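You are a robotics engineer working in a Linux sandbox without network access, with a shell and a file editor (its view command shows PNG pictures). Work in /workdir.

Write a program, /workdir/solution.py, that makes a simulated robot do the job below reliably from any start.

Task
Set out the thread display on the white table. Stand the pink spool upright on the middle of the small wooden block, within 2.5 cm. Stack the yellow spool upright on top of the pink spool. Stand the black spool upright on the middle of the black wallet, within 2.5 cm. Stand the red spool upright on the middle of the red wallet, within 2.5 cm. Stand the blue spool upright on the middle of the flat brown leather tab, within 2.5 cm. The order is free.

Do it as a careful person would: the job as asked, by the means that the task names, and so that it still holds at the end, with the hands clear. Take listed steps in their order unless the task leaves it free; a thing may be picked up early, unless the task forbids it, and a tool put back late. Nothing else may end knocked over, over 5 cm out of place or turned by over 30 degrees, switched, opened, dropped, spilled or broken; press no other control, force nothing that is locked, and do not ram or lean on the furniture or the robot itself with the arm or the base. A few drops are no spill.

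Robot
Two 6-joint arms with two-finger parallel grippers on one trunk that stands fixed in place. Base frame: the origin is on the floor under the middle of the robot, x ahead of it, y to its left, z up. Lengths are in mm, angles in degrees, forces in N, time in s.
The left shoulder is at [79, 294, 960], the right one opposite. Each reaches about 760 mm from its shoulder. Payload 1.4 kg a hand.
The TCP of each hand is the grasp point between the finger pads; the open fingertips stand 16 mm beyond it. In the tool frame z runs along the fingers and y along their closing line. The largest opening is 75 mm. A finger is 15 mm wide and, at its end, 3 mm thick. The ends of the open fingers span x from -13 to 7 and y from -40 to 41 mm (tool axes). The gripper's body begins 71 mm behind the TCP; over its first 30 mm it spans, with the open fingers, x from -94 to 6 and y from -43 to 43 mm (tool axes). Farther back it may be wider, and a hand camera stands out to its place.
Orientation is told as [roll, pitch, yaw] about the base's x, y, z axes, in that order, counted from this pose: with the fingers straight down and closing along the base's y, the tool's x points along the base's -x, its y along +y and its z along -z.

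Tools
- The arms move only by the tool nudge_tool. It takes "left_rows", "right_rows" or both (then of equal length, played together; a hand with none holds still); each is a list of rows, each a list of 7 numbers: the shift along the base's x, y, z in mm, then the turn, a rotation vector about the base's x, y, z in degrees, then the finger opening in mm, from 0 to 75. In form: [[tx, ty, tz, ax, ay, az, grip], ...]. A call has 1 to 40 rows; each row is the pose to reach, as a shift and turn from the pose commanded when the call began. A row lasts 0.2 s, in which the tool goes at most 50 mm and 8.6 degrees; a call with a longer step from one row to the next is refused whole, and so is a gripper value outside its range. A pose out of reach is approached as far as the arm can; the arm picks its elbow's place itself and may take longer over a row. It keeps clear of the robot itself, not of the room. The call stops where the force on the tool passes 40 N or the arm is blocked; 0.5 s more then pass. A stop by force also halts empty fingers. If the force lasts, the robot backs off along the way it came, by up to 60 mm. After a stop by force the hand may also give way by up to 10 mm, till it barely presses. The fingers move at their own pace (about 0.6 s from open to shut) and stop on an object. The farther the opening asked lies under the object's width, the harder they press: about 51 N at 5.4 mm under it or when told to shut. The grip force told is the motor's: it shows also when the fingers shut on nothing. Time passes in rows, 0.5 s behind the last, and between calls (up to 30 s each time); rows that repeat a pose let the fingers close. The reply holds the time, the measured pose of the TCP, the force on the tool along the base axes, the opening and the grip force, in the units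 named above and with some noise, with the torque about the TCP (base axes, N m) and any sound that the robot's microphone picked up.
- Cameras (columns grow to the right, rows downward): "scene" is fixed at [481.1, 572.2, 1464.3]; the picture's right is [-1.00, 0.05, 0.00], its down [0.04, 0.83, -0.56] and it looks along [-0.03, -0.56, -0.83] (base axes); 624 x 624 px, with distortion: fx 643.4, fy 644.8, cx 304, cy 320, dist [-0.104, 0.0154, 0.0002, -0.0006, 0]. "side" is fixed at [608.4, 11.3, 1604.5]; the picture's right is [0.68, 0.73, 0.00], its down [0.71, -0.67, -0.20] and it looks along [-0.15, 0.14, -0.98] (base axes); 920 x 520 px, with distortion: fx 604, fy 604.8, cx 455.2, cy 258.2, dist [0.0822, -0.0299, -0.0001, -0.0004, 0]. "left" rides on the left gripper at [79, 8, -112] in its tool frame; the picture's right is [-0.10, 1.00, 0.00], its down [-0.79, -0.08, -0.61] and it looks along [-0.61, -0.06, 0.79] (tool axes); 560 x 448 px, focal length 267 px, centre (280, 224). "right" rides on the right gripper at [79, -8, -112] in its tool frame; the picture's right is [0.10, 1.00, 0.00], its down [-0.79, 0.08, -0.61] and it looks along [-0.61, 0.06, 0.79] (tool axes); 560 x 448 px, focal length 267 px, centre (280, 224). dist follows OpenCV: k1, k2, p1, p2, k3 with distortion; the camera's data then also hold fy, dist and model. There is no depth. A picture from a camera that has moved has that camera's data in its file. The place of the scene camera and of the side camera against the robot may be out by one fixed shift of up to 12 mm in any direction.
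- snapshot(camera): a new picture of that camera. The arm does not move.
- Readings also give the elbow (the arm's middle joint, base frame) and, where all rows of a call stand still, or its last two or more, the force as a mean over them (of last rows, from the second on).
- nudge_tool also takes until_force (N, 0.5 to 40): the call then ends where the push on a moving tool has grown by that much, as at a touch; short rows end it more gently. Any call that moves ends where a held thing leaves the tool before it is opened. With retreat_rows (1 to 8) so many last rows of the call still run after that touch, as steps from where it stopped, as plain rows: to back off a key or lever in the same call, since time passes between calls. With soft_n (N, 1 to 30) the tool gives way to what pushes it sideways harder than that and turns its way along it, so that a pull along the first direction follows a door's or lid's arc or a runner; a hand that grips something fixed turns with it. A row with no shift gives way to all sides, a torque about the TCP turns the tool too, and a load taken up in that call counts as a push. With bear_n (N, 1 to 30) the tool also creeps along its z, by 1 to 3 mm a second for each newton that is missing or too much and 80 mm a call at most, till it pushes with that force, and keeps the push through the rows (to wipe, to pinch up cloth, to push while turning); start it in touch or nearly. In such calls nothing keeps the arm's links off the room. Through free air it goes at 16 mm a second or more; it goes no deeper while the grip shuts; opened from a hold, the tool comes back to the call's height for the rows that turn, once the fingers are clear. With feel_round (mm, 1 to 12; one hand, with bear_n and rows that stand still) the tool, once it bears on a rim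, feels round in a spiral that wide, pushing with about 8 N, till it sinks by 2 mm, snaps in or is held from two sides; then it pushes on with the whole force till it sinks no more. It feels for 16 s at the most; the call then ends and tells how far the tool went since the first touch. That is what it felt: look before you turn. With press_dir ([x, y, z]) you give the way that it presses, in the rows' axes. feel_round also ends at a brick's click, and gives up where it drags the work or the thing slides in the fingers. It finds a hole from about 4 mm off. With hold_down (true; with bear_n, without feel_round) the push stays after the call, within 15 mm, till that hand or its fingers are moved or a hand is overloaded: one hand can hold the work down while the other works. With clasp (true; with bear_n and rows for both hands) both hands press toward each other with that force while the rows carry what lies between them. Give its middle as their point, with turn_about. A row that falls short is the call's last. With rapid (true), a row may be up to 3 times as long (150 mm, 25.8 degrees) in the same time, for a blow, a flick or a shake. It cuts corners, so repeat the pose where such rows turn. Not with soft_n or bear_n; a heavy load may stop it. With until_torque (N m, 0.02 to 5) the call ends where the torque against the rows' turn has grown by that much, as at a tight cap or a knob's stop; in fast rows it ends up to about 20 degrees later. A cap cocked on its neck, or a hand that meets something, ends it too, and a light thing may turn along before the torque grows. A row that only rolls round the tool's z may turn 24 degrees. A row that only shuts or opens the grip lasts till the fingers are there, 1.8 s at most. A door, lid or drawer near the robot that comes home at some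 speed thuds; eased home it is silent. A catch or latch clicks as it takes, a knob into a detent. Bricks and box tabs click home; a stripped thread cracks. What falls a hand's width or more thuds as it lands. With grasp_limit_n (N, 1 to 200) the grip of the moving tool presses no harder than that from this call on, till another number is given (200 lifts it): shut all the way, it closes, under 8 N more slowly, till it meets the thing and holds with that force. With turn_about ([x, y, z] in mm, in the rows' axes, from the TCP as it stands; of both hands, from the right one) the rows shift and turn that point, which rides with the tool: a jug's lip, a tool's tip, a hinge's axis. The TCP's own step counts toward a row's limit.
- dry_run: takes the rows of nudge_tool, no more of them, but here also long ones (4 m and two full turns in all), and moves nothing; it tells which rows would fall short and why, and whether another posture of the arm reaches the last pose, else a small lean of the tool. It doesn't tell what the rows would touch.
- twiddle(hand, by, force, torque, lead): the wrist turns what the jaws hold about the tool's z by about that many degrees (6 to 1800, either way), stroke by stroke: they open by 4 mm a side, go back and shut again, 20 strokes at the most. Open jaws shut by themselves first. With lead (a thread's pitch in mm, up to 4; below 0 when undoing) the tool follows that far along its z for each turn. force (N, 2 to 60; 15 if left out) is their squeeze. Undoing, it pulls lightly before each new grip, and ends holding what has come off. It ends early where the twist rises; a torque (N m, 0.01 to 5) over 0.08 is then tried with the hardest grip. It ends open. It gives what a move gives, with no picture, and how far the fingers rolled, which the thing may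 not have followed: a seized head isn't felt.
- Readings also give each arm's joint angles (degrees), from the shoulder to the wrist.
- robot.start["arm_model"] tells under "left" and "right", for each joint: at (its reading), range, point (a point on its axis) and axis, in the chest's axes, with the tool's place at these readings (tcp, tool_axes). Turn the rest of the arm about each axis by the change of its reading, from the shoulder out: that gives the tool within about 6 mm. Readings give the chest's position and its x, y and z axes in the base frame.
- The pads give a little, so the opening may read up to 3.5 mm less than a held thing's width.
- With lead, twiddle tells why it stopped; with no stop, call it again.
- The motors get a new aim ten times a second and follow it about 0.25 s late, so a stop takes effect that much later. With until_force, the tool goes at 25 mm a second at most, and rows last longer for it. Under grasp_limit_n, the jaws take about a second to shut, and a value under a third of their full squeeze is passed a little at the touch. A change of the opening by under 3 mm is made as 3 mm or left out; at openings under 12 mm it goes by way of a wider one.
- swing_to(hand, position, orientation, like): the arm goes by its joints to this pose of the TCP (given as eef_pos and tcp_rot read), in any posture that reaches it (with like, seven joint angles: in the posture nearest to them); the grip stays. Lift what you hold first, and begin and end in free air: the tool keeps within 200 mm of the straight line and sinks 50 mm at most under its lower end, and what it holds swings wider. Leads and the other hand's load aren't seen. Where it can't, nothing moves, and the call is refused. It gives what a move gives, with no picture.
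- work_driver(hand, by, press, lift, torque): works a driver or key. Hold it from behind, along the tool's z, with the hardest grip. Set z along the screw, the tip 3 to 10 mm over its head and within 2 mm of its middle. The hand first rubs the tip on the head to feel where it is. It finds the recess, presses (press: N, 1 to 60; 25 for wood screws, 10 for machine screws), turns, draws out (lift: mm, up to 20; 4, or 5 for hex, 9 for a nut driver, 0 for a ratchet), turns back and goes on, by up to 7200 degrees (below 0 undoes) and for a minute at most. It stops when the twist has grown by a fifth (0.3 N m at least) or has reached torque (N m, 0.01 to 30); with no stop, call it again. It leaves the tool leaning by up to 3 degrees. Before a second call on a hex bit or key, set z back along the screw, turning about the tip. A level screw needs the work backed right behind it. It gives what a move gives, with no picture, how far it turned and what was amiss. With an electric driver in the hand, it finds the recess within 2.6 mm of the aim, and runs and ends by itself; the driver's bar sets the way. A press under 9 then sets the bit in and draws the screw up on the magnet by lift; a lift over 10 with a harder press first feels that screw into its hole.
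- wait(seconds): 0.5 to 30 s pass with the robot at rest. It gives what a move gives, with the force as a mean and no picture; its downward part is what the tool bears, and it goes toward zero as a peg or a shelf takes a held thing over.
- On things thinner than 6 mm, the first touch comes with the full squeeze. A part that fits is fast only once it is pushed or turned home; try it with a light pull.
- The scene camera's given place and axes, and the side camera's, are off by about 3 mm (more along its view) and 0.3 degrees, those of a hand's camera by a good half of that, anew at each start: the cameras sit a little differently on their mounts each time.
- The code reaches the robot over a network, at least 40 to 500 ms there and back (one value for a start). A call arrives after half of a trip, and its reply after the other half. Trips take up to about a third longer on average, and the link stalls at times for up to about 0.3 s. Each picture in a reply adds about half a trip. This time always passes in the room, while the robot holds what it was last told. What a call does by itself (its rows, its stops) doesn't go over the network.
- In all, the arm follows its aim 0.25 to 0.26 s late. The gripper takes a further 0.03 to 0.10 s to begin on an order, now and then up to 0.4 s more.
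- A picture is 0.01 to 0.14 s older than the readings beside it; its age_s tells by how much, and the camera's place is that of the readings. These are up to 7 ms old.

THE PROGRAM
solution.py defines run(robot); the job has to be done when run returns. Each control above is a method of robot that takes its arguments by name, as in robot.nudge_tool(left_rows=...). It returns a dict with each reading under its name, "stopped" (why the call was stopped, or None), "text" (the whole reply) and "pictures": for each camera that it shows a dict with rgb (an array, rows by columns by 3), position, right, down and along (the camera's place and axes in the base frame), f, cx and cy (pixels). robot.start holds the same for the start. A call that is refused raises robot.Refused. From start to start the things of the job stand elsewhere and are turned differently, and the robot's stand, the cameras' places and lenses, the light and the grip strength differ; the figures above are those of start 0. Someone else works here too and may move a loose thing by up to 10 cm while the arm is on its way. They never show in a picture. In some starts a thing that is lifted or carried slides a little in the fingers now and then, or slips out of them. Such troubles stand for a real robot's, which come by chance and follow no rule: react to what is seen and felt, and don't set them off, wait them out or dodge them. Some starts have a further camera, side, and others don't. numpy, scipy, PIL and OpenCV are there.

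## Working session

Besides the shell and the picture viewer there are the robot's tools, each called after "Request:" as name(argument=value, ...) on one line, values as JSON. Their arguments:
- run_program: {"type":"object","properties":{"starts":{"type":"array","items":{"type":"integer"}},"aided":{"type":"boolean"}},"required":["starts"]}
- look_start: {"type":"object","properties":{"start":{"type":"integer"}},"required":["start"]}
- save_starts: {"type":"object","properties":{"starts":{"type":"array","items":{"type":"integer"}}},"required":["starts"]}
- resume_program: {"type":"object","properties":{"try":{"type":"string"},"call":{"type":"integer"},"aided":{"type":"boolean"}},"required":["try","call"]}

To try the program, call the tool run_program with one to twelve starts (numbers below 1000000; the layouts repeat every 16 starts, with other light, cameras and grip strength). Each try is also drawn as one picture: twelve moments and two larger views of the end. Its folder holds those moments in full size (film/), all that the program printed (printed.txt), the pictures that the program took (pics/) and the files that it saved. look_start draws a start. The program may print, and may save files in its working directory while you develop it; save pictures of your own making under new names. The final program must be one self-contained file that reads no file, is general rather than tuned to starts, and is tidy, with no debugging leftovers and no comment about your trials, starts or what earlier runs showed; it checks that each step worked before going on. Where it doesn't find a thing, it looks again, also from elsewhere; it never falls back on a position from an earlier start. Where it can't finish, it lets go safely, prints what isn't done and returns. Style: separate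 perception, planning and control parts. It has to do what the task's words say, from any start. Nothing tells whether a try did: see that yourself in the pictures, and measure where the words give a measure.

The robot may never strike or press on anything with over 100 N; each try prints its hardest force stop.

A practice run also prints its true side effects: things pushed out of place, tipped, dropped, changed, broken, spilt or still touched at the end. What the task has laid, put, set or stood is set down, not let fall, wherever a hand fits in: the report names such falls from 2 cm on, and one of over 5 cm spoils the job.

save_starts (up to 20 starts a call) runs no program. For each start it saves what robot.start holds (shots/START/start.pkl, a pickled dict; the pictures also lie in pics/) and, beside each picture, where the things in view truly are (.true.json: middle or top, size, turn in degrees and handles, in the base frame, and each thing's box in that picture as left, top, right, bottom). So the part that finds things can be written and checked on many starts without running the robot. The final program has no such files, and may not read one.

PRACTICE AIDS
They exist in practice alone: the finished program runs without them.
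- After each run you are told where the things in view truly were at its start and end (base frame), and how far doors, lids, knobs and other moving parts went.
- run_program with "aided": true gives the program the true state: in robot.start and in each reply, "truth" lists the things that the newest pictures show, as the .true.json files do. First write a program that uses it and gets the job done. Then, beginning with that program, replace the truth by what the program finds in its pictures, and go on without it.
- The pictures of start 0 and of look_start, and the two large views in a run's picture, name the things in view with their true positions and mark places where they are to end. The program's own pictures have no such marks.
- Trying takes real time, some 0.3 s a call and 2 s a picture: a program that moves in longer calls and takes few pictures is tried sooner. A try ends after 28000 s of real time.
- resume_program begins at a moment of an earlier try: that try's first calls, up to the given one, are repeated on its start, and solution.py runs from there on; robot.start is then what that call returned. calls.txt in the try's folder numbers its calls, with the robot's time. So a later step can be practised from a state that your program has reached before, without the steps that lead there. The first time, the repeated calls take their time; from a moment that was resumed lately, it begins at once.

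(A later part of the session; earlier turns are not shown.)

Request:
run_program(starts=[0,2,3,4,5,6,7,8], aided=true)

```text
start 0: the program ran to its end; ended at 534 s after 382 calls; force stops 0; side effects: red spool tipped; picture: runs/007_start0/film.png
truly, at the start (base frame, mm): thread spool middle [470.0, 180.0, 678.0], turned 46.0 degrees; wooden riser block middle [600.0, 270.0, 695.0], turned -142.0 degrees; thread spool middle [463.0, 67.0, 678.0], turned -171.0 degrees; thread spool middle [574.0, 120.0, 678.0], turned -83.0 degrees; leather wallet middle [726.0, 112.0, 662.0], turned -85.0 degrees; thread spool middle [557.0, -13.0, 678.0], turned -39.0 degrees; leather wallet middle [720.0, -20.0, 662.0], turned 180.0 degrees; thread spool middle [470.0, -20.0, 678.0], turned 180.0 degrees; leather cuff tab middle [490.0, -100.0, 651.0], turned 180.0 degrees; loafer middle [505.0, -310.0, 692.0], turned -48.0 degrees; trainer middle [642.0, 515.0, 1023.0], turned -52.0 degrees
truly, at the end (base frame, mm): thread spool middle [470.0, 180.0, 678.0], turned 46.0 degrees; wooden riser block middle [600.0, 270.0, 695.0], turned -142.0 degrees; thread spool middle [463.0, 67.0, 678.0], turned -171.0 degrees; thread spool middle [574.0, 120.0, 678.0], turned -83.0 degrees; leather wallet middle [726.0, 112.0, 662.0], turned -85.0 degrees; thread spool middle [751.0, -5.0, 688.0], turned -58.0 degrees; leather wallet middle [720.0, -20.0, 662.0], turned 180.0 degrees; thread spool middle [470.0, -20.0, 678.0], turned 180.0 degrees; leather cuff tab middle [490.0, -100.0, 651.0], turned 180.0 degrees; slipper middle [665.0, -210.0, 690.0], turned -40.0 degrees; loafer middle [505.0, -310.0, 692.0], turned -48.0 degrees; trainer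 middle [642.0, 515.0, 1023.0], turned -52.0 degrees
6.0, 0.0], 'yels': [464.0, 63.0, 0.0], 'reds': [729.0, -26.0, 37.0]}
Taking the red spool with the right hand.
   [326] right tcp [727.3 -28.6 154. ] blaw:90/27 reds:90/66
   [328] right tcp [726.2 -25.2 132.6] blaw:90/46 reds:87/99
      homed 2 calls, miss [-0.8  0.4 -2.2] [ 0.1 -0.  -1.7] elbow 41
   [334] right tcp [730.  -22.9  89.6] redw:84/46 blaw:90/76 reds:24/14
   [340] right tcp [726.9 -22.4  83.9] redw:84/54 blaw:88/77 reds:21/8
   [346] right tcp [727.3 -24.   82.9] redw:81/56 blaw:87/74 reds:14/5
   [352] right tcp [725.8 -24.9  80.5] redw:82/61 blaw:86/76
      homed 24 calls, miss [-3.1 -0.3  1.9] [ 0.3 -0.3  0.9] elbow 35
Setback: the fingers did not close on the red spool.
   [360] left tcp [316.3 242.6 253. ] woob:90/87 redw:86/84 blaw:89/72 leat:70/69 blas:77/99 blus:85/69 pins:93/99 yels:80/99 reds:77/46
   [360] right tcp [ 323.1 -237.9  252.2] woob:82/18 redw:93/89 blaw:95/99 leat:88/99 blus:82/99 pins:96/99 yels:90/99 reds:90/98
PICK cost 1.2 pitch 63 yaw 18 table -3.3 {'woob': [603.0, 266.0, -0.0], 'redw': [722.0, -27.0, -0.0], 'blaw': [728.0, 106.0, 0.0], 'leat': [490.0, -105.0, -1.0], 'blas': [575.0, 116.0, 0.0], 'blus': [470.0, -25.0, 0.0], 'pins': [472.0, 176.0, 0.0], 'yels': [464.0, 63.0, 0.0], 'reds': [728.0, -25.0, 37.0]}
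Taking the red spool with the right hand.
   [362] right tcp [727.4 -28.  156.3] blaw:90/25 reds:89/59
   [364] right tcp [725.6 -25.5 129.6] redw:84/7 blaw:89/51 reds:84/99
      homed 2 calls, miss [-0.2  0.4  0.8] [ 0.1 -0.3 -1.4] elbow 41
   [367] right tcp [727.  -23.8  84.3] redw:84/55 blaw:87/77 reds:11/10
   [373] right tcp [726.7 -25.3  83.1] redw:82/57 blaw:85/79
   [376] right tcp [724.5 -24.5  82.7] redw:84/59 blaw:86/82
   [380] right tcp [724.9 -25.7  83.2] redw:82/58 blaw:86/81
      homed 16 calls, miss [-3.9 -0.3 -0.8] [ 0.1  0.2 -0.1] elbow 39
Setback: the fingers did not close on the red spool.
Not done: the red spool does not stand on the red wallet.
Not done: the black spool does not stand on the black wallet.
Not done: the blue spool does not stand on the leather tab.
Not done: the pink spool does not stand on the wooden block.
Not done: the yellow spool does not stand on the pink spool.
END {'woob': [603.0, 266.0, -0.0], 'redw': [722.0, -27.0, -0.0], 'blaw': [728.0, 106.0, 0.0], 'leat': [490.0, -105.0, -1.0], 'blas': [575.0, 116.0, 0.0], 'blus': [470.0, -25.0, 0.0], 'pins': [472.0, 176.0, 0.0], 'yels': [464.0, 63.0, 0.0], 'reds': [722.0, -25.0, 37.0]}
cpu 107.43026473900001 calls 383

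start 2: the program ran to its end; ended at 311 s after 211 calls; force stops 0; side effects: lost wallet was pushed out of place; picture: runs/007_start2/film.png
truly, at the start (base frame, mm): thread spool middle [428.0, 125.0, 678.0], turned 152.0 degrees; wooden riser block middle [550.0, 220.0, 695.0], turned -142.0 degrees; thread spool middle [412.0, 28.0, 678.0], turned 22.0 degrees; thread spool middle [566.0, 49.0, 678.0], turned -82.0 degrees; leather wallet middle [704.0, 54.0, 662.0], turned -28.0 degrees; thread spool middle [541.0, -84.0, 678.0], turned 65.0 degrees; leather wallet middle [670.0, -70.0, 662.0], turned 180.0 degrees; thread spool middle [424.0, -75.0, 678.0], turned 40.0 degrees; leather cuff tab middle [440.0, -150.0, 651.0], turned 180.0 degrees; trainer middle [592.0, 465.0, 1023.0], turned -52.0 degrees
truly, at the end (base frame, mm): thread spool middle [428.0, 125.0, 678.0], turned 152.0 degrees; wooden riser block middle [550.0, 220.0, 695.0], turned -142.0 degrees; thread spool middle [412.0, 28.0, 678.0], turned 22.0 degrees; thread spool middle [710.0, 54.0, 701.0], turned -112.0 degrees; leather wallet middle [705.0, 58.0, 662.0], turned -25.0 degrees; thread spool middle [516.0, -12.0, 678.0], turned 88.0 degrees; leather wallet middle [742.0, -49.0, 662.0], turned -179.0 degrees; thread spool middle [445.0, -149.0, 681.0], turned -19.0 degrees; leather cuff tab middle [440.0, -150.0, 651.0], turned 180.0 degrees; loafer middle [455.0, -360.0, 692.0], turned -48.0 degrees; slipper middle [615.0, -260.0, 690.0], turned -40.0 degrees; trainer middle [592.0, 465.0, 1023.0], turned -52.0 degrees
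91/96 blaw:90/78 leat:82/49 blus:95/99 pins:69/99 yels:89/99 reds:82/47 blas:83/30
   [182] right tcp [ 321.7 -238.5  240.4] woob:86/50 redw:89/98 blaw:94/83 leat:89/99 blus:92/99 pins:96/99 yels:87/99 reds:86/97 blas:84/32
PICK cost 0.9 pitch 22 yaw 75 table 3.7 {'woob': [551.0, 219.0, -0.0], 'redw': [748.0, -49.0, -0.0], 'blaw': [709.0, 58.0, -0.0], 'leat': [445.0, -154.0, -0.0], 'blus': [428.0, -79.0, 0.0], 'pins': [431.0, 121.0, 0.0], 'yels': [415.0, 24.0, 0.0], 'reds': [520.0, -15.0, 0.0], 'blas': [715.0, 55.0, 24.0]}
Taking the blue spool with the right hand.
   [184] right tcp [427.3 -73.1 110.9] woob:89/62 redw:89/28 blaw:94/84 leat:92/36 blus:90/99 pins:91/85 yels:91/99 reds:92/96 blas:93/58
   [187] right tcp [429.1 -79.7  84.9] woob:93/50 redw:89/24 blaw:94/84 leat:93/47 blus:93/99 pins:94/65 yels:91/90 reds:93/55 blas:95/65
      homed 3 calls, miss [ 1.  -0.   1.3] [0.4 0.2 0.4] elbow 95
   [193] right tcp [428.6 -79.6  38.7] woob:88/18 redw:82/10 blaw:86/77 leat:94/57 blus:93/99 pins:85/27 yels:86/82 blas:96/80
      homed 6 calls, miss [ 1.6 -0.7 -0.4] [ 0.1 -0.4  0. ] elbow 94
      load True [ 0.5 -2.  -0.8] [-0.2  0.   0.1] width 27.4
   [197] right tcp [424.6 -81.9  47.9] woob:85/9 redw:84/11 blaw:90/82 leat:94/56 pins:69/15 yels:59/5 reds:92/89 blas:95/76
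Standing the blue spool on the leather tab.
      load True [-0.6  0.1  0.3] [-0.  -0.5  0. ] width 27.4
   [199] right tcp [ 457.6 -160.4   81.2] woob:84/64 redw:88/80 blaw:82/8 leat:94/99 yels:94/85 reds:93/99
      load True [-0.   0.1 -1.2] [-0.2 -1.1  0.1] width 27.4
   [205] right tcp [ 448.2 -151.2   49.2] woob:82/60 redw:91/68 leat:93/77 yels:94/77 reds:92/88
      homed 6 calls, miss [ 1.5  0.3 -1.8] [-0.3  0.8  0.2] elbow 103
      load True [-0.3 -0.1 -0.3] [ 0.  -0.6 -0. ] width 27.4
   [207] right tcp [ 453.  -150.2   42.3] woob:82/58 redw:92/50 leat:93/78 yels:95/59 reds:92/83
   [211] right tcp [ 451.2 -151.2   90.6] woob:83/71 redw:88/99 blaw:91/27 leat:92/80 pins:82/9 yels:93/99 reds:94/60 blus:96/99
Not done: the red spool does not stand on the red wallet.
Not done: the pink spool does not stand on the wooden block.
Not done: the yellow spool does not stand on the pink spool.
END {'woob': [555.0, 221.0, -0.0], 'redw': [752.0, -46.0, -0.0], 'blaw': [713.0, 61.0, 0.0], 'leat': [451.0, -153.0, -0.0], 'pins': [434.0, 123.0, 0.0], 'yels': [419.0, 26.0, 0.0], 'reds': [525.0, -13.0, 0.0], 'blas': [719.0, 58.0, 23.0], 'blus': [456.0, -151.0, 3.0]}
cpu 106.917253406 calls 212

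start 3: the program ran to its end; ended at 373 s after 220 calls; force stops 0; side effects: none; picture: runs/007_start3/film.png
truly, at the start (base frame, mm): thread spool middle [421.0, 114.0, 678.0], turned -19.0 degrees; wooden riser block middle [550.0, 220.0, 695.0], turned -142.0 degrees; thread spool middle [413.0, 30.0, 678.0], turned 24.0 degrees; thread spool middle [501.0, 74.0, 678.0], turned 27.0 degrees; leather wallet middle [676.0, 54.0, 662.0], turned 169.0 degrees; thread spool middle [510.0, -69.0, 678.0], turned -68.0 degrees; leather wallet middle [670.0, -70.0, 662.0], turned 180.0 degrees; thread spool middle [420.0, -70.0, 678.0], turned 180.0 degrees; leather cuff tab middle [440.0, -150.0, 651.0], turned 180.0 degrees; loafer middle [455.0, -360.0, 692.0], turned -48.0 degrees; trainer middle [592.0, 465.0, 1023.0], turned -52.0 degrees; slipper middle [615.0, -260.0, 690.0], turned -40.0 degrees
truly, at the end (base frame, mm): thread spool middle [562.0, 220.0, 768.0], turned 7.0 degrees; wooden riser block middle [550.0, 220.0, 695.0], turned -142.0 degrees; thread spool middle [413.0, 30.0, 678.0], turned 24.0 degrees; thread spool middle [675.0, 52.0, 701.0], turned 56.0 degrees; leather wallet middle [676.0, 54.0, 662.0], turned 169.0 degrees; thread spool middle [676.0, -69.0, 701.0], turned -75.0 degrees; leather wallet middle [670.0, -70.0, 662.0], turned 180.0 degrees; thread spool middle [445.0, -156.0, 681.0], turned 169.0 degrees; leather cuff tab middle [440.0, -150.0, 651.0], turned 180.0 degrees; loafer middle [455.0, -360.0, 692.0], turned -48.0 degrees; trainer middle [592.0, 465.0, 1023.0], turned -52.0 degrees; slipper middle [615.0, -260.0, 690.0], turned -40.0 degrees
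.2 -0.9 -0. ] [ 0.1 -0.1 -0.1] width 28.5
   [180] left tcp [410.8 120.   47. ] woob:92/68 blaw:84/31 leat:73/73 yels:91/99 blus:92/99
Standing the pink spool on the wooden block.
      load True [-0.  0. -1.] [ 0.1 -1.6 -0. ] width 28.5
   [182] left tcp [540.9 217.7 167.6] woob:82/64 redw:85/98 blaw:93/74 blas:92/32
      load True [-0.4  0.1 -1.1] [-0.3 -2.   0.2] width 28.5
   [186] left tcp [543.8 225.9 131.9] woob:74/70 redw:82/90 blaw:85/46 blas:94/44
      load True [ 0.3 -0.   0.7] [ 0.1  1.3 -0. ] width 28.5
   [191] left tcp [546.5 226.  132.4] woob:76/71 redw:82/86 blaw:88/53 blas:90/42
      homed 9 calls, miss [-0.9  0.4  1.6] [-0.2 -1.4 -0. ] elbow 102
      load True [-0.7 -0.1 -0.2] [ 0.1 -1.4 -0.1] width 28.5
   [193] left tcp [551.1 226.4 129.4] woob:76/70 redw:81/79 blaw:85/44 blas:94/46
   [197] left tcp [544.6 227.6 174.9] woob:83/59 redw:84/91 blaw:92/79 blas:87/23 pins:97/99
   [202] left tcp [321.5 242.  251.7] woob:90/89 redw:81/82 blaw:92/73 leat:76/68 yels:87/99 blas:65/14 blus:87/99 pins:55/9
   [202] right tcp [ 320.4 -243.1  249.7] woob:87/59 redw:84/99 blaw:94/80 leat:86/77 yels:87/99 blas:83/17 blus:86/99
   [208] left tcp [398.6 150.5 300.3] woob:79/96 redw:91/70 blaw:92/81 leat:85/67 yels:72/79 blus:92/99
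   [208] right tcp [ 400.8 -148.6  300.7] woob:79/99 redw:90/99 blaw:93/55 leat:85/79 yels:80/99 blus:71/40
   [208] left tcp [398.8 149.9 299.9] woob:85/89 redw:91/69 blaw:92/81 leat:85/67 yels:71/79 blus:91/99 pins:96/93
   [208] right tcp [ 400.7 -148.   300.6] woob:84/92 redw:90/99 blaw:92/56 leat:85/78 yels:80/99 blus:71/40 pins:96/99
   [214] left tcp [399.2 329.3 300.5] woob:94/92 redw:82/99 blaw:91/55 leat:77/56 yels:86/99 blus:87/26 pins:91/99
   [214] right tcp [ 399.7 -328.9  299.1] woob:78/26 redw:85/69 blaw:92/84 leat:80/61 yels:85/99 blas:77/14 blus:81/99
   [220] left tcp [322.5 241.4 249.6] woob:89/88 redw:81/89 blaw:92/71 leat:78/67 yels:88/99 blas:58/14 blus:85/99 pins:82/12
   [220] right tcp [ 322.8 -242.5  250.3] woob:87/62 redw:84/99 blaw:94/78 leat:86/77 yels:88/99 blas:83/17 blus:86/99
Not done: the red spool does not stand on the red wallet.
Not done: the pink spool does not stand on the wooden block.
Not done: the yellow spool does not stand on the pink spool.
END {'woob': [541.0, 223.0, -0.0], 'redw': [663.0, -68.0, 0.0], 'blaw': [669.0, 57.0, -0.0], 'leat': [432.0, -150.0, -0.0], 'yels': [404.0, 31.0, 0.0], 'blas': [668.0, 55.0, 25.0], 'blus': [439.0, -156.0, 4.0]}
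cpu 117.365190416 calls 221

start 4: the program ran to its end; ended at 389 s after 255 calls; force stops 0; side effects: none; picture: runs/007_start4/film.png
truly, at the start (base frame, mm): thread spool middle [430.0, 99.0, 678.0], turned -19.0 degrees; wooden riser block middle [550.0, 220.0, 695.0], turned -142.0 degrees; thread spool middle [419.0, 33.0, 678.0], turned -128.0 degrees; thread spool middle [550.0, 49.0, 678.0], turned 105.0 degrees; leather wallet middle [670.0, 60.0, 662.0], turned 180.0 degrees; thread spool middle [555.0, -52.0, 678.0], turned -52.0 degrees; leather wallet middle [662.0, -65.0, 662.0], turned -179.0 degrees; thread spool middle [422.0, -54.0, 678.0], turned -156.0 degrees; leather cuff tab middle [440.0, -150.0, 651.0], turned 180.0 degrees; trainer middle [592.0, 465.0, 1023.0], turned -52.0 degrees; loafer middle [455.0, -360.0, 692.0], turned -48.0 degrees
truly, at the end (base frame, mm): thread spool middle [557.0, 219.0, 768.0], turned 32.0 degrees; wooden riser block middle [550.0, 220.0, 695.0], turned -142.0 degrees; thread spool middle [560.0, 220.0, 824.0], turned -102.0 degrees; thread spool middle [670.0, 58.0, 701.0], turned 73.0 degrees; leather wallet middle [670.0, 60.0, 662.0], turned 180.0 degrees; thread spool middle [665.0, -65.0, 701.0], turned -56.0 degrees; leather wallet middle [662.0, -65.0, 662.0], turned -179.0 degrees; thread spool middle [443.0, -152.0, 681.0], turned -161.0 degrees; leather cuff tab middle [440.0, -150.0, 651.0], turned 180.0 degrees; loafer middle [455.0, -360.0, 692.0], turned -48.0 degrees; trainer middle [592.0, 465.0, 1023.0], turned -52.0 degrees; slipper middle [615.0, -260.0, 690.0], turned -40.0 degrees
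ins': [563.0, 218.0, 92.0]}
Taking the yellow spool with the left hand.
   [213] left tcp [419.4  37.3 112. ] woob:94/34 redw:91/65 blaw:85/99 leat:84/69 yels:93/99 blus:89/99
   [215] left tcp [420.6  33.3  86.9] woob:92/26 redw:88/41 blaw:84/99 leat:84/70 yels:95/99 blus:90/99
      homed 2 calls, miss [ 1.1 -0.6 -0.3] [-0.1 -0.3  1. ] elbow 119
   [218] left tcp [421.6  33.   39. ] woob:89/15 redw:85/27 blaw:78/99 leat:81/63 yels:93/99 blus:91/46
      homed 3 calls, miss [-0.5 -0.  -0.5] [-0.1  0.3  0.4] elbow 118
      load True [0.4 0.8 1.3] [-0.2  2.2  0.2] width 28.8
   [222] left tcp [418.3  35.2  44.7] woob:90/21 redw:82/27 blaw:80/99 leat:79/72 blus:90/99
Standing the yellow spool on the pink spool.
      load True [ 0.7  0.2 -3.2] [ 0.1 -3.3 -0.1] width 28.8
   [224] left tcp [560.2 212.7 225.4] woob:90/23 redw:85/99 blaw:89/98 pins:95/77
      load True [-0.   0.   0.2] [ 0.   0.3 -0. ] width 28.8
   [226] left tcp [562.  216.9 194.8] woob:81/46 redw:85/99 blaw:86/94 pins:95/99
      homed 2 calls, miss [-0.2 -0.2 -1.1] [-0.1 -0.3  0.6] elbow 95
      load True [-0.  -0.  -0.1] [ 0.  -0.2 -0. ] width 28.8
   [228] left tcp [563.9 217.5 186.2] woob:80/48 redw:85/99 blaw:85/91 pins:94/99
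   [232] left tcp [561.9 217.5 232.8] woob:93/27 redw:86/99 blaw:92/99 pins:95/87 yels:93/99
   [237] left tcp [322.2 241.2 255.6] woob:88/88 redw:79/89 blaw:81/86 leat:73/63 blus:84/99 pins:78/22
   [237] right tcp [ 320.7 -238.9  251.5] woob:85/46 redw:84/99 blaw:84/99 leat:87/74 blus:87/99
   [243] left tcp [399.3 149.3 296.6] woob:79/88 redw:91/66 blaw:91/99 leat:84/63 blus:90/99 pins:73/78
   [243] right tcp [ 399.6 -151.3  296.4] woob:82/92 redw:90/99 blaw:93/50 leat:88/77 blus:81/49 pins:83/99 yels:95/99
   [249] left tcp [399.  329.2 301. ] woob:94/92 redw:83/99 blaw:81/59 leat:70/39 blus:69/5 pins:84/88
   [249] right tcp [ 401.1 -329.   301.4] woob:76/33 redw:87/72 blaw:83/99 leat:80/60 blus:79/99
   [255] left tcp [321.1 241.4 251. ] woob:88/86 redw:80/91 blaw:81/83 leat:72/63 blus:84/99 pins:55/13
   [255] right tcp [ 322.2 -240.5  251.3] woob:86/44 redw:84/99 blaw:84/99 leat:86/75 blus:83/99
Not done: the red spool does not stand on the red wallet.
Not done: the black spool does not stand on the black wallet.
END {'woob': [554.0, 219.0, -0.0], 'redw': [666.0, -69.0, -0.0], 'blaw': [675.0, 57.0, -0.0], 'leat': [442.0, -153.0, -1.0], 'blus': [446.0, -155.0, 4.0], 'pins': [562.0, 218.0, 92.0], 'yels': [564.0, 219.0, 148.0]}
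cpu 127.333021101 calls 256

start 5: the program ran to its end; ended at 439 s after 255 calls; force stops 0; side effects: none; picture: runs/007_start5/film.png
truly, at the start (base frame, mm): thread spool middle [412.0, 101.0, 678.0], turned -126.0 degrees; wooden riser block middle [550.0, 220.0, 695.0], turned -142.0 degrees; thread spool middle [420.0, 22.0, 678.0], turned -96.0 degrees; thread spool middle [510.0, 65.0, 678.0], turned -37.0 degrees; leather wallet middle [670.0, 60.0, 662.0], turned 180.0 degrees; thread spool middle [524.0, -64.0, 678.0], turned -70.0 degrees; leather wallet middle [645.0, -54.0, 662.0], turned -174.0 degrees; thread spool middle [420.0, -70.0, 678.0], turned 180.0 degrees; leather cuff tab middle [440.0, -150.0, 651.0], turned 180.0 degrees; loafer middle [455.0, -360.0, 692.0], turned -48.0 degrees; trainer middle [592.0, 465.0, 1023.0], turned -52.0 degrees; slipper middle [615.0, -260.0, 690.0], turned -40.0 degrees
truly, at the end (base frame, mm): thread spool middle [555.0, 220.0, 768.0], turned -108.0 degrees; wooden riser block middle [550.0, 220.0, 695.0], turned -142.0 degrees; thread spool middle [554.0, 222.0, 824.0], turned -66.0 degrees; thread spool middle [681.0, 57.0, 701.0], turned -16.0 degrees; leather wallet middle [670.0, 60.0, 662.0], turned 180.0 degrees; thread spool middle [648.0, -53.0, 701.0], turned -74.0 degrees; leather wallet middle [645.0, -54.0, 662.0], turned -174.0 degrees; thread spool middle [443.0, -153.0, 681.0], turned 176.0 degrees; leather cuff tab middle [440.0, -150.0, 651.0], turned 180.0 degrees; loafer middle [455.0, -360.0, 692.0], turned -48.0 degrees; trainer middle [592.0, 465.0, 1023.0], turned -52.0 degrees; slipper middle [615.0, -260.0, 690.0], turned -40.0 degrees
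/98
      homed 2 calls, miss [-0.1  1.4 -0.1] [0.2 0.2 0.1] elbow 117
   [202] left tcp [419.2  25.7  38.3] redw:80/25 blaw:81/99 leat:84/54 yels:89/99 blus:90/24
      homed 2 calls, miss [-0.1 -0.1 -0.3] [ 0.   0.1 -0. ] elbow 116
      load True [2.5 1.4 1. ] [-0.1  1.4  0.1] width 28.7
   [206] left tcp [414.4  29.8  42.3] redw:78/55 blaw:80/99 leat:85/72 blus:94/94
Standing the yellow spool on the pink spool.
      load True [ 1.4  0.1 -3.5] [ 0.2 -2.5 -0.2] width 28.7
   [208] left tcp [557.8 215.9 233.9] woob:91/18 redw:85/99 blaw:85/99 pins:92/50
      load True [ 0.1  0.  -0.1] [-0.   0.1  0. ] width 28.7
   [214] left tcp [555.  220.1 194.1] woob:91/47 redw:84/99 blaw:82/94 pins:95/99
      load True [ 0. -0.  0.] [ 0.   0.1 -0. ] width 28.7
   [220] left tcp [557.3 221.6 197.9] woob:91/43 redw:84/99 blaw:81/94 pins:96/99
      load True [-0.   0.   0.1] [-0. -0.  0.] width 28.7
   [226] left tcp [556.9 220.9 195.5] woob:91/44 redw:84/99 blaw:81/94 pins:96/99
      homed 18 calls, miss [-0.8  0.1 -0.3] [0.1 0.2 0.7] elbow 98
      load True [ 0.1  0.  -0. ] [-0.   0.1  0. ] width 28.7
   [228] left tcp [556.5 221.9 188.9] woob:90/48 redw:83/99 blaw:80/91 pins:96/99
   [232] left tcp [554.1 220.6 237.1] woob:92/26 redw:86/99 blaw:87/99 pins:79/79 yels:93/99
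   [237] left tcp [322.7 239.8 253.9] woob:89/87 redw:83/86 blaw:84/85 leat:81/66 blus:94/99 pins:73/32
   [237] right tcp [ 321.1 -240.5  250.5] woob:88/44 redw:86/99 blaw:84/99 leat:84/73 blus:88/99
   [243] left tcp [398.9 150.9 298.6] woob:85/87 redw:92/72 blaw:92/99 leat:86/63 blus:96/99 pins:65/88 yels:90/23
   [243] right tcp [ 399.9 -151.   299.2] woob:84/92 redw:90/98 blaw:93/56 leat:84/76 blus:76/45 pins:72/99 yels:94/99
   [249] left tcp [401.3 328.8 301.6] woob:94/91 redw:84/99 blaw:77/57 leat:77/56 blus:92/39 pins:70/99 yels:75/20
   [249] right tcp [ 399.6 -329.6  300.2] woob:68/32 redw:87/92 blaw:73/99 leat:79/58 blus:80/99
   [255] left tcp [319.8 240.9 250.5] woob:88/85 redw:84/92 blaw:82/84 leat:80/67 blus:94/99 pins:82/19
   [255] right tcp [ 322.5 -241.1  249.6] woob:88/46 redw:85/99 blaw:84/97 leat:84/73 blus:86/99
Not done: the red spool does not stand on the red wallet.
Not done: the black spool does not stand on the black wallet.
END {'woob': [550.0, 222.0, -0.0], 'redw': [646.0, -53.0, -0.0], 'blaw': [672.0, 62.0, -0.0], 'leat': [441.0, -149.0, -1.0], 'blus': [444.0, -153.0, 4.0], 'pins': [555.0, 223.0, 92.0], 'yels': [554.0, 225.0, 148.0]}
cpu 155.085400777 calls 256

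start 6: the program ran to its end; ended at 475 s after 252 calls; force stops 0; side effects: none; picture: runs/007_start6/film.png
truly, at the start (base frame, mm): thread spool middle [430.0, 113.0, 678.0], turned -64.0 degrees; wooden riser block middle [550.0, 220.0, 695.0], turned -142.0 degrees; thread spool middle [420.0, 10.0, 678.0], turned 180.0 degrees; thread spool middle [541.0, 62.0, 678.0], turned 143.0 degrees; leather wallet middle [705.0, 97.0, 662.0], turned 82.0 degrees; thread spool middle [522.0, -70.0, 678.0], turned 133.0 degrees; leather wallet middle [670.0, -70.0, 662.0], turned 180.0 degrees; thread spool middle [420.0, -70.0, 678.0], turned 180.0 degrees; leather cuff tab middle [440.0, -150.0, 651.0], turned 180.0 degrees; loafer middle [455.0, -360.0, 692.0], turned -48.0 degrees; slipper middle [615.0, -260.0, 690.0], turned -40.0 degrees; trainer middle [592.0, 465.0, 1023.0], turned -52.0 degrees
truly, at the end (base frame, mm): thread spool middle [559.0, 219.0, 768.0], turned -45.0 degrees; wooden riser block middle [550.0, 220.0, 695.0], turned -142.0 degrees; thread spool middle [559.0, 219.0, 824.0], turned -150.0 degrees; thread spool middle [700.0, 98.0, 701.0], turned 145.0 degrees; leather wallet middle [705.0, 97.0, 662.0], turned 82.0 degrees; thread spool middle [671.0, -72.0, 701.0], turned -176.0 degrees; leather wallet middle [670.0, -70.0, 662.0], turned 180.0 degrees; thread spool middle [443.0, -156.0, 681.0], turned 177.0 degrees; leather cuff tab middle [440.0, -150.0, 651.0], turned 180.0 degrees; loafer middle [455.0, -360.0, 692.0], turned -48.0 degrees; trainer middle [592.0, 465.0, 1023.0], turned -52.0 degrees; slipper middle [615.0, -260.0, 690.0], turned -40.0 degrees
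 [559.0, 216.0, 92.0]}
Taking the yellow spool with the left hand.
   [201] left tcp [415.    8.2 110.4] redw:87/71 blaw:81/71 leat:87/70 yels:94/99 blus:95/99
   [206] left tcp [417.1  11.   85.1] redw:89/51 blaw:77/67 leat:84/71 yels:95/99 blus:95/84
      homed 5 calls, miss [ 1.4 -3.5  1. ] [-0.4 -0.2 -0.9] elbow 114
   [211] left tcp [418.5   8.7  37.4] redw:78/23 blaw:77/50 leat:79/38 yels:93/99
      homed 5 calls, miss [-1.  -0.6  0.7] [-0.1  0.4 -0.8] elbow 113
      load True [ 0.3 -0.4 -0.7] [-0.3 -0.5  0.2] width 28.2
   [215] left tcp [414.9  11.7  44.3] redw:73/74 blaw:74/53 leat:81/72 blus:94/76
Standing the yellow spool on the pink spool.
      load True [ 0.4 -0.2 -1.4] [ 0.3 -1.1 -0.2] width 28.2
   [217] left tcp [563.  214.5 223.2] woob:92/24 redw:85/99 blaw:85/91 pins:96/77
      load True [ 0.1 -0.  -0.1] [-0. -0.  0.] width 28.2
   [223] left tcp [559.2 215.  192.8] woob:91/45 redw:85/99 blaw:83/79 pins:96/99
      homed 6 calls, miss [ 0.   0.6 -0.8] [-0.1  0.1  0.1] elbow 94
      load True [0. 0. 0.] [-0.   0.1  0. ] width 28.2
   [225] left tcp [561.3 214.7 185.9] woob:90/47 redw:85/99 blaw:83/75 pins:96/99
   [229] left tcp [559.4 215.3 231.8] woob:92/26 redw:86/99 blaw:88/84 pins:92/85 yels:92/99
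   [234] left tcp [321.4 239.2 255.5] woob:90/88 redw:82/91 blaw:76/58 leat:77/66 blus:91/99 pins:78/16
   [234] right tcp [ 321.5 -240.4  251.9] woob:87/46 redw:84/97 blaw:84/99 leat:84/74 blus:88/99
   [240] left tcp [398.5 150.9 300. ] woob:84/89 redw:90/66 blaw:90/99 leat:84/64 blus:95/99 pins:72/76
   [240] right tcp [ 401.1 -151.3  299. ] woob:85/92 redw:89/99 blaw:91/51 leat:85/76 blus:81/43 pins:78/99 yels:94/99
   [246] left tcp [401.4 331.  298.4] woob:94/92 redw:84/99 blaw:91/25 leat:70/34 pins:85/81 yels:69/17
   [246] right tcp [ 398.6 -328.8  300.7] woob:80/33 redw:86/60 blaw:87/99 leat:78/57 blus:82/99
   [252] left tcp [321.5 240.5 253.5] woob:89/87 redw:81/92 blaw:73/59 leat:76/63 blus:91/99 pins:78/10
   [252] right tcp [ 322.2 -239.3  252.2] woob:88/49 redw:83/99 blaw:84/98 leat:84/74 blus:88/99
Not done: the red spool does not stand on the red wallet.
Not done: the black spool does not stand on the black wallet.
Not done: the pink spool does not stand on the wooden block.
Not done: the yellow spool does not stand on the pink spool.
END {'woob': [550.0, 216.0, -0.0], 'redw': [670.0, -75.0, 0.0], 'blaw': [705.0, 92.0, -0.0], 'leat': [438.0, -154.0, -1.0], 'blus': [442.0, -160.0, 4.0]}
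cpu 162.17079021900003 calls 253

start 7: the program ran to its end; ended at 298 s after 173 calls; force stops 0; side effects: none; picture: runs/007_start7/film.png
truly, at the start (base frame, mm): thread spool middle [422.0, 110.0, 678.0], turned 155.0 degrees; wooden riser block middle [550.0, 220.0, 695.0], turned -142.0 degrees; thread spool middle [420.0, 41.0, 678.0], turned -39.0 degrees; thread spool middle [530.0, 58.0, 678.0], turned 102.0 degrees; leather wallet middle [670.0, 60.0, 662.0], turned 180.0 degrees; thread spool middle [511.0, -56.0, 678.0], turned -39.0 degrees; leather wallet middle [670.0, -70.0, 662.0], turned 180.0 degrees; thread spool middle [421.0, -53.0, 678.0], turned -119.0 degrees; leather cuff tab middle [440.0, -150.0, 651.0], turned 180.0 degrees; loafer middle [455.0, -360.0, 692.0], turned -48.0 degrees; trainer middle [592.0, 465.0, 1023.0], turned -52.0 degrees; slipper middle [615.0, -260.0, 690.0], turned -40.0 degrees
truly, at the end (base frame, mm): thread spool middle [562.0, 218.0, 768.0], turned -162.0 degrees; wooden riser block middle [550.0, 220.0, 695.0], turned -142.0 degrees; thread spool middle [564.0, 219.0, 824.0], turned -12.0 degrees; thread spool middle [674.0, 57.0, 701.0], turned 98.0 degrees; leather wallet middle [670.0, 60.0, 662.0], turned 180.0 degrees; thread spool middle [677.0, -69.0, 701.0], turned -47.0 degrees; leather wallet middle [670.0, -70.0, 662.0], turned 180.0 degrees; thread spool middle [445.0, -154.0, 681.0], turned -133.0 degrees; leather cuff tab middle [440.0, -150.0, 651.0], turned 180.0 degrees; loafer middle [455.0, -360.0, 692.0], turned -48.0 degrees; trainer middle [592.0, 465.0, 1023.0], turned -52.0 degrees; slipper middle [615.0, -260.0, 690.0], turned -40.0 degrees
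:90/77 yels:90/99 reds:83/14 blas:90/19 blus:93/99
PICK cost 0.0 pitch 38 yaw -39 table -0.0 {'woob': [547.0, 226.0, -0.0], 'redw': [669.0, -66.0, -0.0], 'blaw': [668.0, 65.0, -0.0], 'leat': [439.0, -147.0, -1.0], 'yels': [418.0, 45.0, 0.0], 'reds': [676.0, -64.0, 24.0], 'blas': [673.0, 63.0, 24.0], 'blus': [444.0, -151.0, 4.0], 'pins': [560.0, 225.0, 91.0]}
Taking the yellow spool with the left hand.
   [145] left tcp [409.8  45.6 115. ] woob:93/35 redw:91/58 blaw:95/88 leat:85/71 yels:94/99 blas:93/61 blus:94/99
   [147] left tcp [418.2  46.5  86.5] woob:93/31 redw:86/38 blaw:95/89 leat:83/71 yels:95/99 blas:80/70 blus:95/99
      homed 2 calls, miss [-2.1  0.6 -0.4] [0.  0.  0.2] elbow 121
   [149] left tcp [416.4  47.1  37.3] woob:91/21 redw:75/30 blaw:93/91 leat:74/60 yels:93/99 blas:87/81 blus:88/38
      homed 2 calls, miss [-0.2 -0.2  0.8] [-0.1 -0.1 -0.1] elbow 120
      load True [ 2.5 -0.2 -0.2] [-0.2  0.9  0.2] width 27.4
   [153] left tcp [413.6  48.7  43. ] woob:91/25 redw:76/20 blaw:94/92 leat:72/73 blas:68/85 blus:95/99
Standing the yellow spool on the pink spool.
      load True [ 0.8  0.  -2.5] [ 0.2 -1.9 -0.2] width 27.4
   [155] left tcp [559.6 223.2 226.5] woob:92/21 redw:94/86 blaw:92/85 reds:88/24 blas:72/6 pins:96/75
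      load True [-0. -0.  0.] [ 0.  0. -0.] width 27.4
   [159] left tcp [561.2 223.  191.1] woob:93/44 redw:94/87 blaw:92/82 reds:89/36 blas:78/16 pins:96/99
      load True [-0.1  0.  -0. ] [-0.  -0.1  0. ] width 27.4
   [162] left tcp [561.4 223.4 191.7] woob:93/43 redw:94/87 blaw:93/82 reds:89/37 blas:78/17 pins:97/99
      homed 7 calls, miss [0.2 0.2 1.1] [-0.1 -0.1  0.2] elbow 95
      load True [ 0. -0. -0.] [ 0. -0. -0.] width 27.4
   [164] left tcp [563.2 223.6 190.4] woob:93/42 redw:94/87 blaw:93/82 reds:89/38 blas:79/19 pins:97/99
   [168] left tcp [561.7 224.2 235.1] woob:92/21 redw:95/86 blaw:94/85 reds:79/19 pins:96/75 yels:94/99
   [173] left tcp [322.7 238.9 253.1] woob:90/88 redw:92/79 blaw:94/72 leat:78/65 reds:68/21 blas:68/12 blus:95/99 pins:93/28
   [173] right tcp [ 320.4 -244.2  251.3] woob:87/59 redw:94/84 blaw:96/79 leat:90/76 reds:83/19 blas:89/19 blus:92/99
All five spools stand in their places.
END {'woob': [547.0, 225.0, -0.0], 'redw': [669.0, -66.0, -0.0], 'blaw': [668.0, 65.0, -0.0], 'leat': [439.0, -147.0, -1.0], 'reds': [676.0, -65.0, 24.0], 'blas': [673.0, 62.0, 24.0], 'blus': [444.0, -151.0, 4.0], 'pins': [560.0, 224.0, 92.0], 'yels': [561.0, 224.0, 148.0]}
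cpu 58.479371825 calls 174

start 8: the program ran to its end; ended at 396 s after 227 calls; force stops 0; side effects: none; picture: runs/007_start8/film.png
truly, at the start (base frame, mm): thread spool middle [415.0, 69.0, 678.0], turned 178.0 degrees; wooden riser block middle [550.0, 170.0, 695.0], turned -142.0 degrees; thread spool middle [420.0, -40.0, 678.0], turned 180.0 degrees; thread spool middle [554.0, -12.0, 678.0], turned -145.0 degrees; leather wallet middle [694.0, 6.0, 662.0], turned 97.0 degrees; thread spool middle [539.0, -111.0, 678.0], turned 75.0 degrees; leather wallet middle [670.0, -120.0, 662.0], turned 180.0 degrees; thread spool middle [423.0, -128.0, 678.0], turned 53.0 degrees; leather cuff tab middle [440.0, -200.0, 651.0], turned 180.0 degrees; trainer middle [592.0, 415.0, 1023.0], turned -52.0 degrees; pair of denim shorts middle [400.0, 650.0, 631.0], its own corners [[510.0, 743.0, 652.0], [358.0, 749.0, 552.0], [355.0, 552.0, 553.0], [513.0, 552.0, 651.0]], 61% lying open; loafer middle [455.0, -410.0, 692.0], turned -48.0 degrees
truly, at the end (base frame, mm): thread spool middle [556.0, 168.0, 768.0], turned -155.0 degrees; wooden riser block middle [550.0, 170.0, 695.0], turned -142.0 degrees; thread spool middle [557.0, 167.0, 824.0], turned -156.0 degrees; thread spool middle [698.0, 8.0, 701.0], turned -175.0 degrees; leather wallet middle [694.0, 6.0, 662.0], turned 97.0 degrees; thread spool middle [674.0, -120.0, 701.0], turned 68.0 degrees; leather wallet middle [670.0, -120.0, 662.0], turned 180.0 degrees; thread spool middle [406.0, -228.0, 681.0], turned 35.0 degrees; leather cuff tab middle [406.0, -227.0, 651.0], turned -178.0 degrees; loafer middle [455.0, -410.0, 692.0], turned -48.0 degrees; trainer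 middle [592.0, 415.0, 1023.0], turned -52.0 degrees; slipper middle [615.0, -310.0, 690.0], turned -40.0 degrees
eat:87/60 yels:93/99 blas:92/82 blus:95/99 reds:90/24
      homed 2 calls, miss [ 0.8  1.  -0.1] [-0.2 -0.1  0.5] elbow 105
   [199] left tcp [413.  -38.1  37.8] redw:80/35 blaw:93/82 leat:86/62 yels:91/99 blas:76/94 blus:67/76
   [202] left tcp [410.4 -39.3  37.5] redw:80/34 blaw:94/83 leat:85/62 yels:73/99 blas:72/94 blus:55/68
   [206] left tcp [412.7 -39.6  38.5] redw:78/33 blaw:93/86 leat:85/62 yels:85/99 blas:77/94 blus:80/79
      homed 12 calls, miss [ 0.  -0.6  0.1] [-0.1  0.1  0.4] elbow 104
      load True [-1.   2.6  0.3] [ 0.3  0.4 -0.2] width 28.1
   [210] left tcp [410.3 -37.2  45.2] redw:88/75 blaw:94/89 leat:87/62 blas:77/92 blus:94/99 reds:79/72
Standing the yellow spool on the pink spool.
      load True [ 0.6 -0.1 -2. ] [-0.1 -1.8  0.1] width 28.1
   [212] left tcp [550.2 159.9 226.6] woob:92/27 redw:94/86 blaw:93/86 blas:79/16 reds:85/26 pins:95/78
      load True [ 0.  0. -0.] [-0.1  0.   0. ] width 28.1
   [216] left tcp [549.2 163.7 191.1] woob:92/47 redw:95/87 blaw:90/85 blas:89/29 reds:90/36 pins:90/99
      homed 4 calls, miss [1.  0.2 0. ] [ 0.1 -0.3 -0. ] elbow 93
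      load True [-0.1 -0.   0. ] [ 0.  -0.2 -0. ] width 28.1
   [218] left tcp [549.9 162.8 183.4] woob:89/49 redw:94/87 blaw:91/84 blas:90/30 reds:91/40 pins:93/99
   [222] left tcp [548.8 163.1 230.6] woob:93/31 redw:95/86 blaw:92/84 blas:77/12 reds:84/25 pins:91/97 yels:91/99
   [227] left tcp [325.  239.1 254.5] woob:86/85 redw:90/45 blaw:89/67 leat:81/57 blas:73/31 blus:92/99 reds:69/21 pins:95/83 yels:95/85
   [227] right tcp [ 316.5 -241.3  252.3] woob:85/44 redw:93/53 blaw:95/88 leat:88/73 blas:90/39 blus:87/99 reds:72/11
   [227] left tcp [325.2 239.3 254.5] woob:86/85 redw:89/44 blaw:90/66 leat:81/57 blas:73/31 blus:92/99 reds:83/15 pins:95/83 yels:95/79
   [227] right tcp [ 316.5 -241.3  252.4] woob:85/44 redw:93/54 blaw:95/88 leat:89/73 blas:90/39 blus:87/99 reds:70/10
   [227] left tcp [325.4 239.4 254.5] woob:86/85 redw:89/44 blaw:90/66 leat:79/57 blas:73/31 blus:92/99 reds:81/17 pins:95/83 yels:95/79
   [227] right tcp [ 316.6 -241.4  252.4] woob:85/44 redw:93/54 blaw:95/88 leat:88/73 blas:90/39 blus:87/99 reds:70/10
All five spools stand in their places.
END {'woob': [545.0, 168.0, -1.0], 'redw': [663.0, -124.0, -1.0], 'blaw': [688.0, 2.0, -1.0], 'leat': [397.0, -229.0, -0.0], 'blas': [693.0, 5.0, 24.0], 'blus': [397.0, -230.0, 3.0], 'reds': [667.0, -123.0, 22.0], 'pins': [552.0, 167.0, 91.0], 'yels': [553.0, 166.0, 146.0]}
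cpu 170.642241775 calls 228
```

```bash
cd /workdir/runs; grep -h -i "setback" 007_*/printed.txt | sort | uniq -c; cut -c1-170 007_start0/printed.txt | sed -n 5,40p; echo; grep -v "load True" 007_start2/printed.txt | cut -c1-150 | sed -n 4,75p
```

```text
      9 Setback: the fingers did not close on the red spool.
      1 Setback: the leather tab is not where it was.
      4 Setback: the red spool is not where it was.
      7 Setback: the red wallet is not where it was.
      2 Setback: the right hand was stopped: stopped in row 4 (right hand): the arm was blocked; the commanded pose is now the measured one.
   [6] left tcp [318.6 239.6 253. ] woob:91/86 redw:88/99 blaw:89/73 leat:73/67 reds:72/99 blas:75/99 blus:86/61 pins:94/99 yels:82/99
   [6] right tcp [ 322.5 -239.5  250.7] redw:92/99 blaw:94/99 leat:90/99 reds:86/99 blus:83/99 pins:96/99 yels:92/88
PICK cost 4.3 pitch 57 yaw 9 table -0.8 {'woob': [604.0, 265.0, -0.0], 'redw': [725.0, -27.0, 0.0], 'blaw': [731.0, 106.0, 0.0], 'leat': [493.0, -106.0, -0.0], 'reds': [5
Taking the red spool with the right hand.
   [8] right tcp [561.1 -17.3 116.5] woob:68/44 redw:90/85 blaw:93/99 reds:92/67 blas:90/99
   [10] right tcp [558.5 -19.   90.7] woob:77/44 redw:88/65 blaw:89/96 reds:93/59 blas:93/99
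      homed 2 calls, miss [-1.3 -0.   0.5] [ 0.  -0.3  0.1] elbow 97
   [16] right tcp [559.3 -21.   42.2] woob:72/44 redw:84/57 reds:54/25 blas:96/93 blus:95/74
   [20] right tcp [561.4 -17.5  45.3] woob:70/44 redw:84/56 reds:52/10 blas:96/99 blus:89/69
   [23] right tcp [560.5 -18.2  43.5] woob:70/45 redw:85/56 reds:45/15 blas:95/99 blus:93/70
Setback: the red spool is not where it was.
   [28] left tcp [317.4 241.  252.5] woob:90/86 redw:87/99 blaw:89/72 leat:73/66 reds:71/99 blas:75/99 blus:88/61 pins:94/99 yels:81/99
   [28] right tcp [ 321.8 -240.5  249.6] woob:85/20 redw:92/99 blaw:95/98 leat:89/99 reds:91/99 blus:88/91 pins:97/99 yels:89/99
PICK cost 3.1 pitch 60 yaw 9 table 1.6 {'woob': [604.0, 265.0, -0.0], 'redw': [724.0, -27.0, 0.0], 'blaw': [730.0, 106.0, 0.0], 'leat': [492.0, -106.0, -0.0], 'reds': [56
Taking the red spool with the right hand.
   [30] right tcp [557.6 -21.5 115.8] woob:70/42 redw:90/80 blaw:92/99 reds:92/69 blas:92/99
   [32] right tcp [556.9 -18.   91.8] woob:78/44 redw:88/62 blaw:91/95 reds:91/41 blas:94/99
      homed 2 calls, miss [ 0.8 -0.4  0.4] [ 0.2 -0.3  0.2] elbow 99
   [35] right tcp [560.8 -18.3  44.8] woob:73/43 redw:84/59 reds:59/18 blas:90/96 blus:95/70
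      homed 3 calls, miss [-0.1 -0.8 -0.6] [ 0.3 -0.1 -0.2] elbow 96
      load True [-0.3 -9.  -1.4] [-0.4 -1.3  0.7] width 28.6
   [39] right tcp [557.8 -22.1  46.6] woob:71/44 redw:83/31 blas:94/87 blus:95/74
Standing the red spool on the red wallet.
      load True [ 1.7  9.1 -2.1] [ 0.5  2.  -0.8] width 28.6
   [41] right tcp [718.3 -12.6 111.6] redw:89/32 blaw:78/88
      load True [0.1 0.  0.1] [ 0.   0.3 -0.1] width 28.6
   [44] right tcp [727.7 -28.8  77.9] redw:76/67 blaw:75/67
      load True [ 0.  -0.  -0.1] [-0.  -0.1  0.1] width 28.6
   [50] right tcp [722.7 -31.5  76.8] redw:77/74 blaw:78/72
      load True [ 0.1  0.  -0.1] [ 0.   0.3 -0. ] width 28.6
   [56] right tcp [723.2 -29.7  80.7] redw:78/65 blaw:78/72
      load True [-0.2 -0.1  0.1] [-0.  -0.6  0. ] width 28.6
   [60] right tcp [720.9 -32.4  76.6] redw:76/75 blaw:77/73
      homed 19 calls, miss [-1.8 -1.9 -0.2] [-0.3  0.3 -0.4] elbow 46
      load True [ 0.1  0.1 -0.1] [ 0.   0.3 -0. ] width 28.6
   [62] right tcp [724.2 -31.6  81.3] redw:77/63 blaw:76/68

   [6] right tcp [ 316.1 -249.1  251.2] woob:87/29 redw:91/98 blaw:94/99 leat:88/99 reds:84/99 blas:93/72 blus:88/99 pins:96/99 yels:86/99
PICK cost 0.2 pitch 50 yaw 20 table -1.5 {'woob': [548.0, 217.0, -0.0], 'redw': [669.0, -74.0, -0.0], 'blaw': [703.0, 51.0, 0.0], 'leat': [438.0, -155
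Taking the red spool with the right hand.
   [8] right tcp [527.8 -94.6 110.9] woob:80/54 redw:88/76 blaw:94/99 reds:94/99 blas:94/99
   [13] right tcp [539.3 -88.8  90.8] woob:82/52 redw:86/64 blaw:93/98 reds:95/95 blas:91/99
      homed 5 calls, miss [ 0.3  0.5 -1.7] [-0.   0.2  0. ] elbow 101
   [16] right tcp [540.  -88.9  40.8] woob:78/42 redw:77/41 blaw:86/40 reds:90/58 blas:86/99
      homed 3 calls, miss [-0.6  1.2  0.3] [0.  0.  0.1] elbow 98
   [20] right tcp [536.1 -90.8  45.2] woob:77/40 redw:81/43 blaw:88/58 blas:86/99
Standing the red spool on the red wallet.
   [22] right tcp [677.8 -69.5 118.2] redw:89/42 blaw:91/99
   [28] right tcp [671.  -71.4  66.1] redw:88/88 blaw:88/96
   [34] right tcp [675.9 -67.7  70.9] redw:91/86 blaw:88/96
Setback: the right hand was stopped: stopped in row 4 (right hand): the arm was blocked; the commanded pose is now the measured one.
   [41] left tcp [317.8 239.3 248.3] woob:89/86 redw:92/99 blaw:92/88 leat:81/49 blas:88/99 blus:93/99 pins:68/99 yels:89/99
   [41] right tcp [699.5 -60.  139.2] redw:0/9 blaw:12/65
Standing the red spool on the red wallet.
   [43] right tcp [663.8 -73.9  93.5] redw:-2/66 blaw:0/99
Setback: the red wallet is not where it was.
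   [48] left tcp [317.7 239.2 248.4] woob:89/86 redw:84/99 blaw:92/88 leat:81/49 blas:86/99 blus:93/99 pins:71/99 yels:90/99
   [48] right tcp [651.6 -78.2 101.2] redw:-3/83 blaw:1/99
Standing the red spool on the red wallet.
   [50] right tcp [679.9 -66.8 113.8] redw:90/45 blaw:90/99
   [56] right tcp [668.8 -74.6  32.5] redw:7/61 blaw:-13/85
Setback: the red wallet is not where it was.
   [61] left tcp [317.7 239.3 248.5] woob:90/86 redw:80/99 blaw:92/88 leat:81/51 blas:84/99 blus:93/99 pins:72/99 yels:89/99
   [61] right tcp [691.1 -66.2 115.6] redw:1/39 blaw:0/99
Standing the red spool on the red wallet.
   [63] right tcp [656.7 -80.2  67. ] redw:58/78 blaw:92/98
   [69] right tcp [666.1 -71.2  48.1] redw:25/74 blaw:-23/96
Setback: the red wallet is not where it was.
   [74] left tcp [317.7 239.1 248.5] woob:89/86 redw:91/97 blaw:89/92 leat:79/50 blas:81/99 blus:93/99 pins:73/99 yels:88/99
   [74] right tcp [673.6 -70.5  97.9] redw:72/92 blaw:83/98
Standing the red spool on the red wallet.
   [75] right tcp [676.5 -69.8 109.3] redw:91/79 blaw:90/97
   [81] right tcp [683.7 -65.6  69.6] redw:80/86 blaw:86/90
Setback: the right hand was stopped: stopped in row 4 (right hand): the arm was blocked; the commanded pose is now the measured one.
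   [88] left tcp [318.  239.1 248.6] woob:89/86 redw:91/97 blaw:90/92 leat:82/49 blas:82/99 blus:93/99 pins:80/99 yels:89/99
   [88] right tcp [696.6 -58.7 115.3] redw:88/45 blaw:83/91
Standing the red spool on the red wallet.
   [89] right tcp [696.4 -58.8 116. ] redw:87/45 blaw:84/90
   [95] right tcp [698.2 -60.1  92.4] redw:0/65 blaw:-12/94
Setback: the red wallet is not where it was.
   [100] left tcp [318.1 239.3 248.6] woob:90/86 redw:88/68 blaw:90/91 leat:80/50 blas:82/99 blus:93/99 pins:78/99 yels:88/99
   [100] right tcp [681.2 -66.9  77.3] redw:67/84 blaw:81/95
Standing the red spool on the red wallet.
   [102] right tcp [700.1 -58.9 121.6] redw:2/35 blaw:0/64
Setback: the red wallet is not where it was.
   [107] left tcp [318.2 239.4 248.6] woob:88/86 redw:90/96 blaw:90/92 leat:81/50 blas:85/99 blus:93/99 pins:75/99 yels:89/99
   [107] right tcp [691.6 -63.7 129.3] redw:88/39 blaw:84/79
Standing the red spool on the red wallet.
   [109] right tcp [695.  -61.5  90.2] redw:10/78 blaw:-12/96
Setback: the red wallet is not where it was.
   [114] left tcp [318.4 239.4 248.6] woob:89/86 redw:90/96 blaw:89/92 leat:82/49 blas:82/99 blus:93/99 pins:76/99 yels:89/99
   [114] right tcp [694.9 -62.2 118.2] redw:90/46 blaw:89/90
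Standing the red spool on the red wallet.
   [115] right tcp [694.8 -62.2 119.8] redw:90/46 blaw:88/89
   [121] right tcp [703.2 -58.3  86.8] redw:86/70 blaw:90/88
   [127] right tcp [689.2 -66.   43.4] redw:26/66 blaw:3/83
Setback: the red wallet is not where it was.
   [132] left tcp [318.6 239.6 248.6] woob:90/86 redw:48/95 blaw:90/90 leat:83/49 blas:86/99 blus:93/99 pins:80/99 yels:88/99
   [132] right tcp [686.5 -67.6  89.6] redw:0/93 blaw:-8/93
   [132] left tcp [318.5 239.6 248.6] woob:90/86 redw:91/94 blaw:90/89 leat:83/50 blas:86/99 blus:93/99 pins:80/99 yels:88/99
   [132] right tcp [686.4 -67.6  89.6] redw:0/86 blaw:-7/94
Standing the red spool on the table.
   [134] right tcp [505.6 -13.   49.5] woob:77/52 redw:88/84 blaw:90/93 blus:95/56 pins:65/16 yels:32/16
   [137] right tcp [520.8 -12.7  48.7] woob:92/70 redw:87/87 blaw:84/93 pins:36/16
      homed 3 calls, miss [-1.6 -1.  -0. ] [ 0.7 -0.4  0.3] elbow 92
   [139] right tcp [520.8 -13.3  41.8] woob:91/68 redw:85/85 blaw:86/92
   [143] right tcp [518.7 -15.7  90.9] woob:87/87 redw:92/90 blaw:86/94 blas:82/22 pins:96/77 yels:95/60 reds:93/99
   [148] left tcp [321.  239.2 248.4] woob:90/86 redw:90/96 blaw:90/89 leat:81/50 blas:85/99 blus:93/99 pins:81/99 yels:87/99 reds:83/99
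   [148] right tcp [ 322.8 -237.4  240.5] woob:85/50 redw:90/98 blaw:95/97 leat:89/99 blas:83/18 blus:92/99 pins:95/99 yels:87/99 reds:86/98
```

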